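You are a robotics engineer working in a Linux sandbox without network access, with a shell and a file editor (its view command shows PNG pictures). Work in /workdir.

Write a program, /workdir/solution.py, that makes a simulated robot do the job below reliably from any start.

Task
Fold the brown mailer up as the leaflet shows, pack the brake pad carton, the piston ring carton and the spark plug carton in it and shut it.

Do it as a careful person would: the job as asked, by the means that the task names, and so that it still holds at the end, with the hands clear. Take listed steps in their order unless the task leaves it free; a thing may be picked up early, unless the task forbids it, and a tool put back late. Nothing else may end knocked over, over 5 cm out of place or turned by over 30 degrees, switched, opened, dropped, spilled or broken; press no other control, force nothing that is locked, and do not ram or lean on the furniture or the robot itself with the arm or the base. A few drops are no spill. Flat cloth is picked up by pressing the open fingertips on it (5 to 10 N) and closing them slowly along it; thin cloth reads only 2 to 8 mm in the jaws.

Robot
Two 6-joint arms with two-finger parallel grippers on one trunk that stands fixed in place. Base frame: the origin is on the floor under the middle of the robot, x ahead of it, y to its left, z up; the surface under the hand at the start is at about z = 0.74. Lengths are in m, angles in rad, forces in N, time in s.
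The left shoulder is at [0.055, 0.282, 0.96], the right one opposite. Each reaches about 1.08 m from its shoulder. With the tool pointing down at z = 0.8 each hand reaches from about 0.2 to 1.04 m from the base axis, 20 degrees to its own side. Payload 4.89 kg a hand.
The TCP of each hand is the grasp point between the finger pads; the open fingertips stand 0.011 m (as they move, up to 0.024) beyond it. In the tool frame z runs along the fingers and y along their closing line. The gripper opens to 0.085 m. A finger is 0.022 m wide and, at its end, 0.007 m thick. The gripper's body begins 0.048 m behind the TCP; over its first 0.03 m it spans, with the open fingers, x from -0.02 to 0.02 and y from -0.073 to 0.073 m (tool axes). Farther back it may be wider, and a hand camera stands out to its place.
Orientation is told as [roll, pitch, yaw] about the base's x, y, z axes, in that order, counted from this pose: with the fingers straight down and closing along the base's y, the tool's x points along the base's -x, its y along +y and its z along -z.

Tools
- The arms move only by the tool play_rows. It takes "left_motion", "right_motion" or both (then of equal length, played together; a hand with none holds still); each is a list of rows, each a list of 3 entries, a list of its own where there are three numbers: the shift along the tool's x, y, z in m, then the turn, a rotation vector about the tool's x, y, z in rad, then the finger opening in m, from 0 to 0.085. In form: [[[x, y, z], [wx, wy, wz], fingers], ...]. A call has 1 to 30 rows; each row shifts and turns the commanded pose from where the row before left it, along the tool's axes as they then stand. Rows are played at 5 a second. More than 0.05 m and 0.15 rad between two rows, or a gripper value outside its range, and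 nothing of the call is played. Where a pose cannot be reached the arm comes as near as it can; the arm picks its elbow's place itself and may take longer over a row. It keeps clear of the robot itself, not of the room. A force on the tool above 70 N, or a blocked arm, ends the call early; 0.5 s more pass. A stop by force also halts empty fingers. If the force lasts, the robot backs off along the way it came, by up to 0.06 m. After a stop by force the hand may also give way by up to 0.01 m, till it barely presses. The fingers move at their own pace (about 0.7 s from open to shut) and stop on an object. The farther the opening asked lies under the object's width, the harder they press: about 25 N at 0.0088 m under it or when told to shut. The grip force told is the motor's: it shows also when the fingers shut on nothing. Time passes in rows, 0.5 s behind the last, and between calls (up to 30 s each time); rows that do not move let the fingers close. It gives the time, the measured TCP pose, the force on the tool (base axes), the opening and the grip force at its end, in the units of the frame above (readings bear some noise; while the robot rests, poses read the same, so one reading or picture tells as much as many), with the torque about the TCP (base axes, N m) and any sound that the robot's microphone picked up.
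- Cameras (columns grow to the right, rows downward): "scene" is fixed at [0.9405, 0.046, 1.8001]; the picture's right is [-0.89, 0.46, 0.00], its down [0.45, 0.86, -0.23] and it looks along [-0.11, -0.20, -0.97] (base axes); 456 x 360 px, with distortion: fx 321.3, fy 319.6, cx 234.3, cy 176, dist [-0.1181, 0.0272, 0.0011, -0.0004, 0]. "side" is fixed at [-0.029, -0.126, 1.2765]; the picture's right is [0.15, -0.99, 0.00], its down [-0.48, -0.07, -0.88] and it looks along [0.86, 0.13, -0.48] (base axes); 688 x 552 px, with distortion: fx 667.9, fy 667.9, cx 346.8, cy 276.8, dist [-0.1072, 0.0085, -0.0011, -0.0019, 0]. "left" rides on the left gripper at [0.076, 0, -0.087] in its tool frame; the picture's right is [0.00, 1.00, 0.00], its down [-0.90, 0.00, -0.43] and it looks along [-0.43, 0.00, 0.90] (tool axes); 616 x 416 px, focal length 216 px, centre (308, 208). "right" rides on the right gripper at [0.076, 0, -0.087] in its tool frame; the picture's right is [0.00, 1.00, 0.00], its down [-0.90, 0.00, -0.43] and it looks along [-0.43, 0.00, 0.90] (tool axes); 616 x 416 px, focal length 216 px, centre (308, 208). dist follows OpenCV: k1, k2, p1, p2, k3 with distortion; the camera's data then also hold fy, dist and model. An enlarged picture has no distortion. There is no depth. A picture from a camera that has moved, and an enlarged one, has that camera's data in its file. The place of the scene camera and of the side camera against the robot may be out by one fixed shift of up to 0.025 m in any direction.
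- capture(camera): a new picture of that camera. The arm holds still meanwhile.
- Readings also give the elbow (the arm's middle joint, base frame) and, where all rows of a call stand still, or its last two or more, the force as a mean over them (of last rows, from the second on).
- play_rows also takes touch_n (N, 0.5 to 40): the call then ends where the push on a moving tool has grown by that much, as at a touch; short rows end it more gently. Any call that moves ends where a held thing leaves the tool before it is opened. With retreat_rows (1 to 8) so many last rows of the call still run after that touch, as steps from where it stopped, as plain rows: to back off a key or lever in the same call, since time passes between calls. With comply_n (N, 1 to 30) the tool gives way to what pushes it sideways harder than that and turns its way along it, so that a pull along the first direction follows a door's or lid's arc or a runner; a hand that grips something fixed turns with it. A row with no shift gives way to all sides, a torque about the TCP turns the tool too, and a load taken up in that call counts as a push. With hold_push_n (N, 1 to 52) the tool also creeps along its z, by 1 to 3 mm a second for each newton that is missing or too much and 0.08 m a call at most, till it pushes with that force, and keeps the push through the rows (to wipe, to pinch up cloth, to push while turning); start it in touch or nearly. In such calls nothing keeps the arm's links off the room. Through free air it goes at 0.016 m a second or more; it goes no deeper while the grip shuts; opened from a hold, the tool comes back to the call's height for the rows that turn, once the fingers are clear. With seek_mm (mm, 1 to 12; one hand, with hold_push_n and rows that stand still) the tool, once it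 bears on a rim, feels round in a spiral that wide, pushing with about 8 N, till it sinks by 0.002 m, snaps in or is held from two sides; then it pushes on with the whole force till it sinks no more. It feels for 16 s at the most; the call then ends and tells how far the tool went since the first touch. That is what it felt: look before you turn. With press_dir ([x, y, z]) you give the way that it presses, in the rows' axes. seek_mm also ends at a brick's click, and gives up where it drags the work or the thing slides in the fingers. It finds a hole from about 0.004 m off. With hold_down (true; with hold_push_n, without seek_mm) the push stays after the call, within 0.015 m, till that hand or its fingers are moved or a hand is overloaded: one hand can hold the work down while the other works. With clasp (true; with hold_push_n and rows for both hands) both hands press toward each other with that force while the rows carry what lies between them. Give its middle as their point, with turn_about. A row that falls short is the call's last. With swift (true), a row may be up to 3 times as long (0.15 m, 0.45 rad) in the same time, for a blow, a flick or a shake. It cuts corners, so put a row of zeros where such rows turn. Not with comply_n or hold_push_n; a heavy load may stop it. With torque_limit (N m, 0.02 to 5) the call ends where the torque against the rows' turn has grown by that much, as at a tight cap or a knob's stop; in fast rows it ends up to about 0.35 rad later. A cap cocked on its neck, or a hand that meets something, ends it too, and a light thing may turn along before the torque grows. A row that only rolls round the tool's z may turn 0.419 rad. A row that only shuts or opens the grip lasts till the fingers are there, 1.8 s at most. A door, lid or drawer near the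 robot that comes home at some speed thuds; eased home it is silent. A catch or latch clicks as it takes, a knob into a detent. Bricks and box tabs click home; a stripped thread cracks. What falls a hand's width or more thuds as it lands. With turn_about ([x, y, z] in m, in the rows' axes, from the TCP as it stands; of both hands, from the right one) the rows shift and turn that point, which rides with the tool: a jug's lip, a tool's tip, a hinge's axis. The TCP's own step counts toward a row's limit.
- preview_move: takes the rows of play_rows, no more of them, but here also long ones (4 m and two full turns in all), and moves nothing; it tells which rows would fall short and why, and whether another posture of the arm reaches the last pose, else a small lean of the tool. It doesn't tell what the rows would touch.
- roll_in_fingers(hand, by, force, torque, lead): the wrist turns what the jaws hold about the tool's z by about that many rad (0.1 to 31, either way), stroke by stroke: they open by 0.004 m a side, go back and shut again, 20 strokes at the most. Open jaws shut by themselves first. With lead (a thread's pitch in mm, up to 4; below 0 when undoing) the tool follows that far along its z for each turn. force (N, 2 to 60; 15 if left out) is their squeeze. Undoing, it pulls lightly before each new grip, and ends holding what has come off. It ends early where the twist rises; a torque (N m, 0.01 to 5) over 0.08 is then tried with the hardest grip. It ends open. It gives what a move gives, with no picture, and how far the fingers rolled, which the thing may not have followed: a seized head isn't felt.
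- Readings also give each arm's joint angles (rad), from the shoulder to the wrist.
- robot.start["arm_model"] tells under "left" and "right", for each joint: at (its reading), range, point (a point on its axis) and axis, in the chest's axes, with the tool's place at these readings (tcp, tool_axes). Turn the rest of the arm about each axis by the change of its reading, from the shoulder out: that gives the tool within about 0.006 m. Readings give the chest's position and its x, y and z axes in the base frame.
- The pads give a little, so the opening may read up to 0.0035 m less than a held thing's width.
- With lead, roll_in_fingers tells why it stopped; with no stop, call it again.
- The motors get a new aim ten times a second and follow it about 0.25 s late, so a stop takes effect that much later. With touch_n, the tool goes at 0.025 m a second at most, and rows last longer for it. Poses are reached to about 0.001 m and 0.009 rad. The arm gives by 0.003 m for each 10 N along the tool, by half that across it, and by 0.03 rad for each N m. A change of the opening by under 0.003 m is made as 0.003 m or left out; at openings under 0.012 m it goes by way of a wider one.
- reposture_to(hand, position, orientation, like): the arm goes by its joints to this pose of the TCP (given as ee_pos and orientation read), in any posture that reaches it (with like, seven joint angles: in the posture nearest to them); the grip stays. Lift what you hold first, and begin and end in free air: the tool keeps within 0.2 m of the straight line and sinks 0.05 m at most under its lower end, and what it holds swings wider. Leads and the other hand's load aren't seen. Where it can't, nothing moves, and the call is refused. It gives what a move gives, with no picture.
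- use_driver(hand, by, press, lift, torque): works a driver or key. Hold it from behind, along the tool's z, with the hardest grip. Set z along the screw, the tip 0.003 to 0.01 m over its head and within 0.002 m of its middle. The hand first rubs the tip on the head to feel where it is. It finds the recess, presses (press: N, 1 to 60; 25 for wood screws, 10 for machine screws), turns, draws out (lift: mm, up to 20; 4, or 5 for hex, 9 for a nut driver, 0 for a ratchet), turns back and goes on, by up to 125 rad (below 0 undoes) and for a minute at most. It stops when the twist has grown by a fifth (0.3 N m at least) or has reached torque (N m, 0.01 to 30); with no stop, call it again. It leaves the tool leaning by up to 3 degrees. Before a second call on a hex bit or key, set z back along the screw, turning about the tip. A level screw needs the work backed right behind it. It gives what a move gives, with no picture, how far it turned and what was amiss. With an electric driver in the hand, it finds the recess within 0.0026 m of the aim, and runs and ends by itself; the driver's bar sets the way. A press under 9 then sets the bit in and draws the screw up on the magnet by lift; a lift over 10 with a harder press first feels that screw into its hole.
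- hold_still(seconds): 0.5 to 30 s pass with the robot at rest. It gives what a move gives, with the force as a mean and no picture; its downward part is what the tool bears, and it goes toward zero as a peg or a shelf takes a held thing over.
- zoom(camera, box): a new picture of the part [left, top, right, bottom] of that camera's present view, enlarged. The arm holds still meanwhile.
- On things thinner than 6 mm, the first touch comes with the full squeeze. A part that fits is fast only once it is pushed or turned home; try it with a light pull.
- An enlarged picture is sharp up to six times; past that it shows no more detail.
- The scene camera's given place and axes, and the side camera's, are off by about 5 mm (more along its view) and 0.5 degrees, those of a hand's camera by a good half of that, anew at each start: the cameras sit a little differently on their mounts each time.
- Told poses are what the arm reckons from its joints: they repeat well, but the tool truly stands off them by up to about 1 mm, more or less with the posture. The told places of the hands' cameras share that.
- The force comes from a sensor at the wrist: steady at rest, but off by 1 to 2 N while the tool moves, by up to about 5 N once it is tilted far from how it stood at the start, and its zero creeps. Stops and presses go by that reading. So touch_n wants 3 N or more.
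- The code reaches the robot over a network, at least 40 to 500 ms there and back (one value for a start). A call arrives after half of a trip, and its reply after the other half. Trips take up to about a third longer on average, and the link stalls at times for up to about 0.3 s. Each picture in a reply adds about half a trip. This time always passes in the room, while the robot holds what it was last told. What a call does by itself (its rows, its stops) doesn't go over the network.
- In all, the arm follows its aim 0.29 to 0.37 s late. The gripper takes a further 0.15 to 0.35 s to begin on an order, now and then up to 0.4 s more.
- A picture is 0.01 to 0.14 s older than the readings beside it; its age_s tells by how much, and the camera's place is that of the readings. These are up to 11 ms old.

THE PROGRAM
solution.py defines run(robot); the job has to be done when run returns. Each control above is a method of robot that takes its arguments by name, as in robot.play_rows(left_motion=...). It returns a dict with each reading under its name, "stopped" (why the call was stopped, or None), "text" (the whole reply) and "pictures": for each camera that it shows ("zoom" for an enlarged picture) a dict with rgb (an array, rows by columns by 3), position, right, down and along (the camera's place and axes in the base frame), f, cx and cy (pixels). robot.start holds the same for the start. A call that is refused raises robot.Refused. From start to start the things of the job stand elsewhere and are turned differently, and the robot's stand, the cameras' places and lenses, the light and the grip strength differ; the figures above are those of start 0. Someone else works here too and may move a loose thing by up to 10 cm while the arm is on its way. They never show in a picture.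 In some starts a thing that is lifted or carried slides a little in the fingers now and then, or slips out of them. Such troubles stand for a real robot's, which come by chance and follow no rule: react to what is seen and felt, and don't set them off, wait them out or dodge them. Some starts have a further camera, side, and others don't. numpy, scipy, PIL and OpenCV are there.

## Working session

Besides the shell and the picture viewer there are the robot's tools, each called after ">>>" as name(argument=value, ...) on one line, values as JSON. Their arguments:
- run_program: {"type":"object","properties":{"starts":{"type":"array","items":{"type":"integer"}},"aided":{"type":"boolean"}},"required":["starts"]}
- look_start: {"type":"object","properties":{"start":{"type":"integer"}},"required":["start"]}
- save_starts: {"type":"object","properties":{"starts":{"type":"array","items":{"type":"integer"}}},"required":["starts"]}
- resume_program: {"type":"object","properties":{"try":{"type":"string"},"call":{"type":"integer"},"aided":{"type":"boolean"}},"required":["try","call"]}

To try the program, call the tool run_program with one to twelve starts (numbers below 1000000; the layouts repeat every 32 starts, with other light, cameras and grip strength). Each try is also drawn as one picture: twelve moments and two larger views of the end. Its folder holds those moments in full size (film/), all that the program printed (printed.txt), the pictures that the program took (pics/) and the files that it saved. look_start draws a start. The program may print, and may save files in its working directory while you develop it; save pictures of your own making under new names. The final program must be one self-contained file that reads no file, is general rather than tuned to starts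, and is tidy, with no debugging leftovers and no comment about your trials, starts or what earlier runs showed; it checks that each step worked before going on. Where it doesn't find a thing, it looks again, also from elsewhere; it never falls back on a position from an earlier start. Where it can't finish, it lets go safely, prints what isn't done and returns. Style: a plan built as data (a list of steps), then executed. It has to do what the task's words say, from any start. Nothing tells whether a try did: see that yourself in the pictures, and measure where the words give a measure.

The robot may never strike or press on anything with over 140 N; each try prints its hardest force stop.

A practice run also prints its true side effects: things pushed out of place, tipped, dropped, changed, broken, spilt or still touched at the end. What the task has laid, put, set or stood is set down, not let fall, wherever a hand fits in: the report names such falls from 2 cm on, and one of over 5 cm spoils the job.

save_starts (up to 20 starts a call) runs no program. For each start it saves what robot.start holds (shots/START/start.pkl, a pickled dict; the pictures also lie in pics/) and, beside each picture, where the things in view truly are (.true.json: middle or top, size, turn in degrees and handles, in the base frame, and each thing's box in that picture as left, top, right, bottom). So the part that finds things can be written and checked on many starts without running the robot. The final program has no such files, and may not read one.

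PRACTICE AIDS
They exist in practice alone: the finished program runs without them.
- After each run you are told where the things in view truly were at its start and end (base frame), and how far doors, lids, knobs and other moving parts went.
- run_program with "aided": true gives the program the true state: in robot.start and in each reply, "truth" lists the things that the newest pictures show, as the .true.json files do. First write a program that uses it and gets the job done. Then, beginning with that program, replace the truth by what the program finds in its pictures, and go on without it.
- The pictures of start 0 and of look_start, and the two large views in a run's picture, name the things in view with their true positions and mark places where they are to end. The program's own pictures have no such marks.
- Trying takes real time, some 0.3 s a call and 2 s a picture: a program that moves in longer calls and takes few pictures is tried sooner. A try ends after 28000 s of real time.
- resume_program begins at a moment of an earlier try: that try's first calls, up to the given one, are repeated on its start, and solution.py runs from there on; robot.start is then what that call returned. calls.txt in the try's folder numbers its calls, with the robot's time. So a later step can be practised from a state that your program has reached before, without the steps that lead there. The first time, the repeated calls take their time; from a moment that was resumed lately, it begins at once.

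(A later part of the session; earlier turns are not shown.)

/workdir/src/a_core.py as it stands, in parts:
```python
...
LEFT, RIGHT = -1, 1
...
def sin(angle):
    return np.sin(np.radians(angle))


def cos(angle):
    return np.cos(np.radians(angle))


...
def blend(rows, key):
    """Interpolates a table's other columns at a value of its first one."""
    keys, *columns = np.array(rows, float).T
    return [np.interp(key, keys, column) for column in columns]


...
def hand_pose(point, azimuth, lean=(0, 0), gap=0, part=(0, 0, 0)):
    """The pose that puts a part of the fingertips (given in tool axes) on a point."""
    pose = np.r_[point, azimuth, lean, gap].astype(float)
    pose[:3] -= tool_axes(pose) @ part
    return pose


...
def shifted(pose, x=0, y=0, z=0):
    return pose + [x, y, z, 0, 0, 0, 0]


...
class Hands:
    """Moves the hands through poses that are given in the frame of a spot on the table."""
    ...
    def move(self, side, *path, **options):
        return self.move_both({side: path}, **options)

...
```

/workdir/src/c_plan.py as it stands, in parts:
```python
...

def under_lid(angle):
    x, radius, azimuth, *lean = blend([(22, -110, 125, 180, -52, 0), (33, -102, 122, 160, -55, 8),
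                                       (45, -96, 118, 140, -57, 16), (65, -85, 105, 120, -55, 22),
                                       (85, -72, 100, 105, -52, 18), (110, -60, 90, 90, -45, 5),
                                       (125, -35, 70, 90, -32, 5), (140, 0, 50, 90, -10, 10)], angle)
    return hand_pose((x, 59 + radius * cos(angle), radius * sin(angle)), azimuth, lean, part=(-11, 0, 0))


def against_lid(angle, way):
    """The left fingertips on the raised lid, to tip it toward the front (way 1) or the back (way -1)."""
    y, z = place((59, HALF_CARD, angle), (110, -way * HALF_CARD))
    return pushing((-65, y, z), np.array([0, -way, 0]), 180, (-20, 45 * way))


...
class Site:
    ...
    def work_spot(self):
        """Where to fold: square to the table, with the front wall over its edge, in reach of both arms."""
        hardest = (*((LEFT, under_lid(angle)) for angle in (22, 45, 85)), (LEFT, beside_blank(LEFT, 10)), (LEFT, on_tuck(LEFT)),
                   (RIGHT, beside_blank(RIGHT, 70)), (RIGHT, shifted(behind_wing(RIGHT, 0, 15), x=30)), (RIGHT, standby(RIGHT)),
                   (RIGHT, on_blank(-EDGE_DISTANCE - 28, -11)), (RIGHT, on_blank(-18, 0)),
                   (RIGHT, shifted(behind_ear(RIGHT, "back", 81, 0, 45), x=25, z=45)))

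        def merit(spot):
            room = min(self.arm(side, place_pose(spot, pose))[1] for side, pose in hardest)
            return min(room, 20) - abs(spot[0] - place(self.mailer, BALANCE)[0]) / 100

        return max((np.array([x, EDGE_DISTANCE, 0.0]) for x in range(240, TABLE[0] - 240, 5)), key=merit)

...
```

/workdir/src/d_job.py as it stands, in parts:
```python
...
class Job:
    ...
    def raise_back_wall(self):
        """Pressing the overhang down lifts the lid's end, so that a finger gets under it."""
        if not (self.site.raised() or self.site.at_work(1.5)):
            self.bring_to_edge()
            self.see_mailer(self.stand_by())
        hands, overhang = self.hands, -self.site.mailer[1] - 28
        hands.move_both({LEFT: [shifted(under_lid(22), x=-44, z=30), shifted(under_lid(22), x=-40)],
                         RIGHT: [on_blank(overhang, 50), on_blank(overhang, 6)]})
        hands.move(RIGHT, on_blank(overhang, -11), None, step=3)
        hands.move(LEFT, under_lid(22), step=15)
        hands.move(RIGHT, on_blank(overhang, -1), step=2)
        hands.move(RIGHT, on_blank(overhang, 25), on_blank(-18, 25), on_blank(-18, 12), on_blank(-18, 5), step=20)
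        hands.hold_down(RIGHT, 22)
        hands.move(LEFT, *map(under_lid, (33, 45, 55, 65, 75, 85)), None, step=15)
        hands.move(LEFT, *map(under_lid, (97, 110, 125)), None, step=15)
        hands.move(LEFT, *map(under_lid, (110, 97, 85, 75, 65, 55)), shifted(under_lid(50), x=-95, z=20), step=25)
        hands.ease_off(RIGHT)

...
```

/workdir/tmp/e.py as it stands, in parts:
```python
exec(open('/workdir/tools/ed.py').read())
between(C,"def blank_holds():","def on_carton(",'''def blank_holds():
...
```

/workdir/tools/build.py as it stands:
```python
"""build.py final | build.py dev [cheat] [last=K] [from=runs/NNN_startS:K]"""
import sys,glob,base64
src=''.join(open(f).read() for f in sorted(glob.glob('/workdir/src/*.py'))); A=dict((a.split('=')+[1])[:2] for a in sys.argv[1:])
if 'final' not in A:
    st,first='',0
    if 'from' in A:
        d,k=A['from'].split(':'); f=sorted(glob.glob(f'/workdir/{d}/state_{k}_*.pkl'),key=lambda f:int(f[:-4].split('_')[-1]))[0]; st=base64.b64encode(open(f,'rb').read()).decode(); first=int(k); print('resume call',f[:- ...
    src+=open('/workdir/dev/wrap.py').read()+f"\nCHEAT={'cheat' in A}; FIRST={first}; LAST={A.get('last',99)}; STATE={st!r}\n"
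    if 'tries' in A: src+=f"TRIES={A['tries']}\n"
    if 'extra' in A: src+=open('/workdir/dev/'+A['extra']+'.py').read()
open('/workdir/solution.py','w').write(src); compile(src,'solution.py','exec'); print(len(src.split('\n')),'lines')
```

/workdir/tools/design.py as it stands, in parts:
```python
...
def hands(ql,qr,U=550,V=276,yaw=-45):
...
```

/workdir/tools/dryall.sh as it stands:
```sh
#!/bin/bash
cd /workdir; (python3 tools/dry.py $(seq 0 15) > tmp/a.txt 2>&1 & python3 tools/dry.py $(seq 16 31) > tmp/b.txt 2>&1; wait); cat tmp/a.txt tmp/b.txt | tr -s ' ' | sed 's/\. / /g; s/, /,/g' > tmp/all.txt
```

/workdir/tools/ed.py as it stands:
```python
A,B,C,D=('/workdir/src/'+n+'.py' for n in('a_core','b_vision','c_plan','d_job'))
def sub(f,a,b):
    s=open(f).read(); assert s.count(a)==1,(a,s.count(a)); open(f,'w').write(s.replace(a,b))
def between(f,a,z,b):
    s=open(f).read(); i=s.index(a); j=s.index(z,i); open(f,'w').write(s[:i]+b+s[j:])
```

```bash
cd /workdir
python3 - <<'EOF'
exec(open('tools/ed.py').read())
between(C,"def under_lid(angle):","def against_lid",'''def under_lid(angle, x=None):
    inner, radius, azimuth, *lean = blend([(22, -78, 125, 180, -52, 0), (45, -78, 120, 145, -56, 14),
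                                           (65, -78, 110, 120, -55, 22), (85, -75, 100, 105, -52, 18),
                                           (110, -60, 90, 90, -45, 5), (125, -35, 70, 90, -32, 5),
                                           (140, 0, 50, 90, -10, 10)], angle)
    return hand_pose((x or inner, 59 + radius * cos(angle), radius * sin(angle)), azimuth, lean, part=(-11, 0, 0))


def under_wing(angle):
    return under_lid(angle, -108)


''')
sub(C,"(*((LEFT, under_lid(angle)) for angle in (22, 45, 85)),","(*((LEFT, under_wing(angle)) for angle in (22, 45, 97)),")
sub(D,"[shifted(under_lid(22), x=-44, z=30), shifted(under_lid(22), x=-40)]","[shifted(under_wing(22), x=-40, z=30), shifted(under_wing(22), x=-36)]")
sub(D,"hands.move(LEFT, under_lid(22), step=15)","hands.move(LEFT, under_wing(22), step=15)")
between(D,"        hands.move(LEFT, *map(under_lid, (33, 45, 55","        hands.move(LEFT, *map(under_lid, (110, 97, 85, 75, 65, 55))",'''        hands.move(LEFT, *map(under_wing, (33, 45, 55, 65, 75, 85, 97)), None, step=15)
        # Under load, a finger that slides from the wing to the lid would fold the wing up.
        hands.move(LEFT, *map(under_wing, (85, 65, 50)), None, under_lid(50), None, step=25)
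        hands.move(LEFT, *map(under_lid, (65, 75, 85, 97, 110, 125)), None, step=15)
''')
EOF
cat > dev/x22.py <<'EOF'
def _mv(self,side,*path,_o=Hands.move,**kw):
    if side==LEFT and sys._getframe(1).f_code.co_name=='raise_back_wall' and kw.get('step') and len(path)>5:
        for p in path:
            if p is not None: _o(self,side,p,**kw)
        return False
    return _o(self,side,*path,**kw)
Hands.move=_mv
EOF
STEPS=4 tools/dryall.sh; grep -v "stand_by.*check.*mailer 2" tmp/all.txt | grep -v calls | cut -c1-170 | awk '/^[0-9]/{printf "; %s:%s",$1,$NF; next}{printf "%s\n",$0}'; python3 tools/build.py dev from=runs/066_start37:2 last=3 tries=1 extra=x22
```

```text
; 0:325.0; 1:350.0; 2:325.0; 3:275.0; 4:430.0; 5:325.0; 6:350.0; 7:300.0; 8:275.0; 9:325.0; 10:450.0; 11:450.0; 12:325.0; 13:310.0; 14:325.0; 15:325.0; 16:340.0; 17:325.0; 18:325.0; 19:395.0; 20:350.0; 21:300.0; 22:420.0 #16 t35 slide:1189<<lambda>:61 fixed 13 mailer 3
 #17 t37 slide:1194<<lambda>:61 fixed 13 mailer 2 carton 36
; 23:275.0; 24:400.0 #25 t57 slide:1189<<lambda>:61 fixed 8 mailer 3
 #26 t59 slide:1194<<lambda>:61 fixed 8 mailer 2
; 25:300.0; 26:350.0; 27:300.0; 28:325.0; 29:350.0; 30:285.0; 31:420.0resume call 60
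1688 lines
```

>>> resume_program(try="066_start37", call=60, aided=true)

```text
start 37: the program ran to its end; ended at 198 s after 44 calls; force stops 0; side effects: none; picture: runs/067_start37/film.png
truly, at the start (base frame, m): brown mailer middle [0.751, 0.013, 0.741], turned -20.0 degrees; brake pad carton middle [0.46, 0.119, 0.751], turned 93.0 degrees; brown mailer inside top [0.752, 0.017, 0.743], turned -20.0 degrees; piston ring carton middle [0.601, 0.266, 0.749], turned 61.0 degrees; spark plug carton middle [0.884, -0.31, 0.752], turned 70.0 degrees; brown mailer left lid wing middle [0.711, 0.21, 0.741], turned to 0.0 degrees (shut 90.0, open 0.0); brown mailer tuck flap middle [0.838, 0.247, 0.741], turned to -0.0 degrees (shut 90.0, open 0.0); brown mailer left back ear middle [0.667, 0.134, 0.741], turned to 0.0 degrees (shut 90.0, open 0.0); brown mailer lid middle [0.81, 0.172, 0.741], turned to -0.0 degrees (shut 90.0, open 0.0); brown mailer back wall middle [0.781, 0.093, 0.741], turned to -0.0 degrees (shut 90.0, open 0.0); brown mailer left inner wall middle [0.578, 0.077, 0.741], turned to 0.0 degrees (shut 90.0, open 0.0); brown mailer left wall top middle [0.606, 0.067, 0.741], turned to 0.0 degrees (shut 90.0, open 0.0); brown mailer left outer wall middle [0.634, 0.056, 0.741], turned to -0.0 degrees (shut 90.0, open 0.0); brown mailer left front ear middle [0.608, -0.024, 0.741], turned to -0.0 degrees (shut 90.0, open 0.0); brown mailer right lid wing middle [0.91, 0.136, 0.741], turned to 0.0 degrees (shut 90.0, open 0.0); brown mailer front wall middle [0.721, -0.067, 0.741], turned to 0.0 degrees (shut 90.0, open 0.0)
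truly, at the end (base frame, m): brown mailer middle [0.599, -0.076, 0.742], turned -46.0 degrees; brake pad carton middle [0.484, 0.195, 0.751], turned -135.0 degrees; brown mailer inside top [0.602, -0.073, 0.743], turned -46.0 degrees; piston ring carton middle [0.601, 0.266, 0.749], turned 61.0 degrees; spark plug carton middle [0.926, -0.355, 0.752], turned 45.0 degrees; brown mailer right lid wing middle [0.715, -0.111, 0.854], turned to 0.0 degrees (shut 90.0, open 0.0); brown mailer left lid wing middle [0.564, 0.038, 0.854], turned to 12.4 degrees (shut 90.0, open 0.0); brown mailer right back ear middle [0.733, -0.108, 0.767], turned to -32.7 degrees (shut 90.0, open 0.0); brown mailer left back ear middle [0.57, 0.059, 0.767], turned to -32.7 degrees (shut 90.0, open 0.0); brown mailer left inner wall middle [0.471, 0.056, 0.742], turned to -0.0 degrees (shut 90.0, open 0.0); brown mailer right inner wall middle [0.728, -0.208, 0.741], turned to 0.7 degrees (shut 90.0, open 0.0); brown mailer left wall top middle [0.491, 0.035, 0.742], turned to 0.0 degrees (shut 90.0, open 0.0); brown mailer right wall top middle [0.708, -0.187, 0.742], turned to -0.7 degrees (shut 90.0, open 0.0); brown mailer left outer wall middle [0.512, 0.014, 0.742], turned to 0.0 degrees (shut 90.0, open 0.0); brown mailer right outer wall middle [0.687, -0.165, 0.742], turned to 0.1 degrees (shut 90.0, open 0.0); brown mailer tuck flap middle [0.64, -0.036, 0.932], turned to -0.0 degrees (shut 90.0, open 0.0)
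truly, parts that move: brown mailer left lid wing turns from 90 (shut) to 0 (open) degrees: 0 at the start, 0 to 27.8 on the way, 12.4 at the end; brown mailer tuck flap turns from 90 (shut) to 0 (open) degrees: -0 at the start, -0 to -0 on the way, -0 at the end; brown mailer left back ear turns from 90 (shut) to 0 (open) degrees: 0 at the start, -67.9 to 0 on the way, -32.7 at the end; brown mailer lid turns from 90 (shut) to 0 (open) degrees: -0 at the start, -0 to 9.8 on the way, 1.7 at the end; brown mailer back wall turns from 90 (shut) to 0 (open) degrees: -0 at the start, -0.1 to 160.5 on the way, 160.5 at the end; brown mailer left inner wall turns from 90 (shut) to 0 (open) degrees: 0 at the start, 0 to 0 on the way, -0 at the end; brown mailer left wall top turns from 90 (shut) to 0 (open) degrees: 0 at the start, 0 to 0 on the way, 0 at the end; brown mailer left outer wall turns from 90 (shut) to 0 (open) degrees: -0 at the start, -0 to 0.1 on the way, 0 at the end
The mailer is folded, packed and shut.
```

```bash
cd /workdir && d=$(ls -d runs/* | tail -1); sed -e 's/ g[0-9.]*//g' -e 's/_back_wall//' $d/log.txt | cut -c1-120
```

```text
#61 raise L -151,175,37.7 F-0,-2,1 R -1,-92,14.5 F3,0,-3 | 
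#62 _mv R -1,-92,-1.4 F3,0,0 ERR-1,0,3 | F=-3 @1,-5,0z26 tilt19
#63 _mv L -115,174,37.8 F-1,-2,1 | 
#64 _mv R -1,-92,7.4 F3,-0,-2 | @1,-4,0z21 tilt13
#65 _mv R -0,-11,19.0 F5,0,3 ERR-0,1,5 | F=2 B=8 Lid=4 LW=9 @2,-4,-1z10 tilt8
#66 _mv R -0,-11,11.6 F4,2,20 ERR-0,1,-3 | B=15 Lid=8 LW=23 @2,-2,-1
#67 _mv L -114,164,57.4 F-2,-2,-3 | B=22 LW=28
#68 _mv L -113,149,75.8 F-2,-1,-2 | B=33
#69 _mv L -112,131,86.8 F-2,0,-0 | B=44
#70 _mv L -111,114,92.0 F-2,0,0 | B=53
#71 _mv L -110,96,95.2 F-2,0,0 | B=63
#72 _mv L -109,77,94.6 F-1,0,0 | B=74 LW=25
#73 _mv L -109,58,91.6 F-2,0,2 | B=87
#74 _mv L -109,77,94.4 F-2,-1,-1 | B=78 Lid=4 LW=21
#75 _mv L -110,113,91.4 F-1,-2,-1 | B=59 LW=16
#76 _mv L -112,141,81.7 F-1,-2,-0 | B=46 Lid=2 LW=14
#77 _mv L -83,140,81.1 F-1,-2,0 | B=51
#78 _mv L -80,113,91.7 F-1,-1,-1 | B=64
#79 _mv L -78,96,94.8 F-1,-0,0 | B=74
#80 _mv L -76,78,94.0 F-1,-0,-0 | B=84
#81 _mv L -69,58,91.1 F-1,1,-0 | B=96 Lid=4
#82 _mv L -61,39,84.1 F-1,0,2 | B=109
#83 _mv L -36,29,57.1 F-2,-0,2 | B=125
#84 _mv L -60,39,83.1 F0,-1,0 | B=110
#85 _mv L -69,57,91.2 F-0,-1,-0 | B=97
#86 _mv L -76,77,94.3 F-1,-2,1 | B=84
#87 _mv L -78,95,94.8 F-1,-2,-1 | B=74
#88 _mv L -80,113,92.3 F-2,-2,-0 | B=65 Lid=2
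#89 _mv L -82,131,85.6 F-1,-3,-0 | B=58
#90 _mv L -178,140,101.1 F-1,-2,0 | 
#91 _mv R -0,-12,21.9 F4,-0,-4 ERR-0,-1,-9 | 
#92 stand_by L -215,59,129.2 F-1,-1,0 R 215,60,130.2 F1,0,-0 | 
  see#94 err -0.7,-0.9,0.2 -> 264
== 2 raise the back wall #60-94 t164 B=58 LW=12 @1,1,-0
#95 crease L -82,149,76.2 F-0,-2,0 R 169,0,9.1 F2,-0,-0 | 
#96 _mv R 169,1,5.4 F-4,-3,25/10N ERR-0,1,-4 | 
#97 _mv L -1,33,34.1 F-5,4,6 ERR-1,2,4 | B=138 LBE=-4 RBE=-4
#98 _mv L 0,24,17.2 F-4,-1,17 ERR0,0,9 | B=160 LBE=-68 RBE=-68
#99 _mv L -173,105,114.7 F-1,-2,-0 | LBE=-33 RBE=-33
#100 _mv R 168,0,10.7 F2,-0,-1 ERR-1,-1,-12 |  >> LEFT-TOOL row 3 (right 
#101 _mv L -174,104,114.2 F-1,-2,-0 R 169,1,24.8 F2,-0,-1 | 
#102 stand_by L -216,59,130.1 F-1,-0,-0 R 216,60,130.2 F2,0,-1 | 
  see#104 err -0.2,0.0,0.3 -> 151 B=95(160)
== 3 crease the back wall #94-104 t198 B=160 LBE=-33 RBE=-33 LW=12 @0,-0,-0
```

```bash
cd /workdir; python3 tools/build.py dev tries=3
```

```text
1681 lines
```

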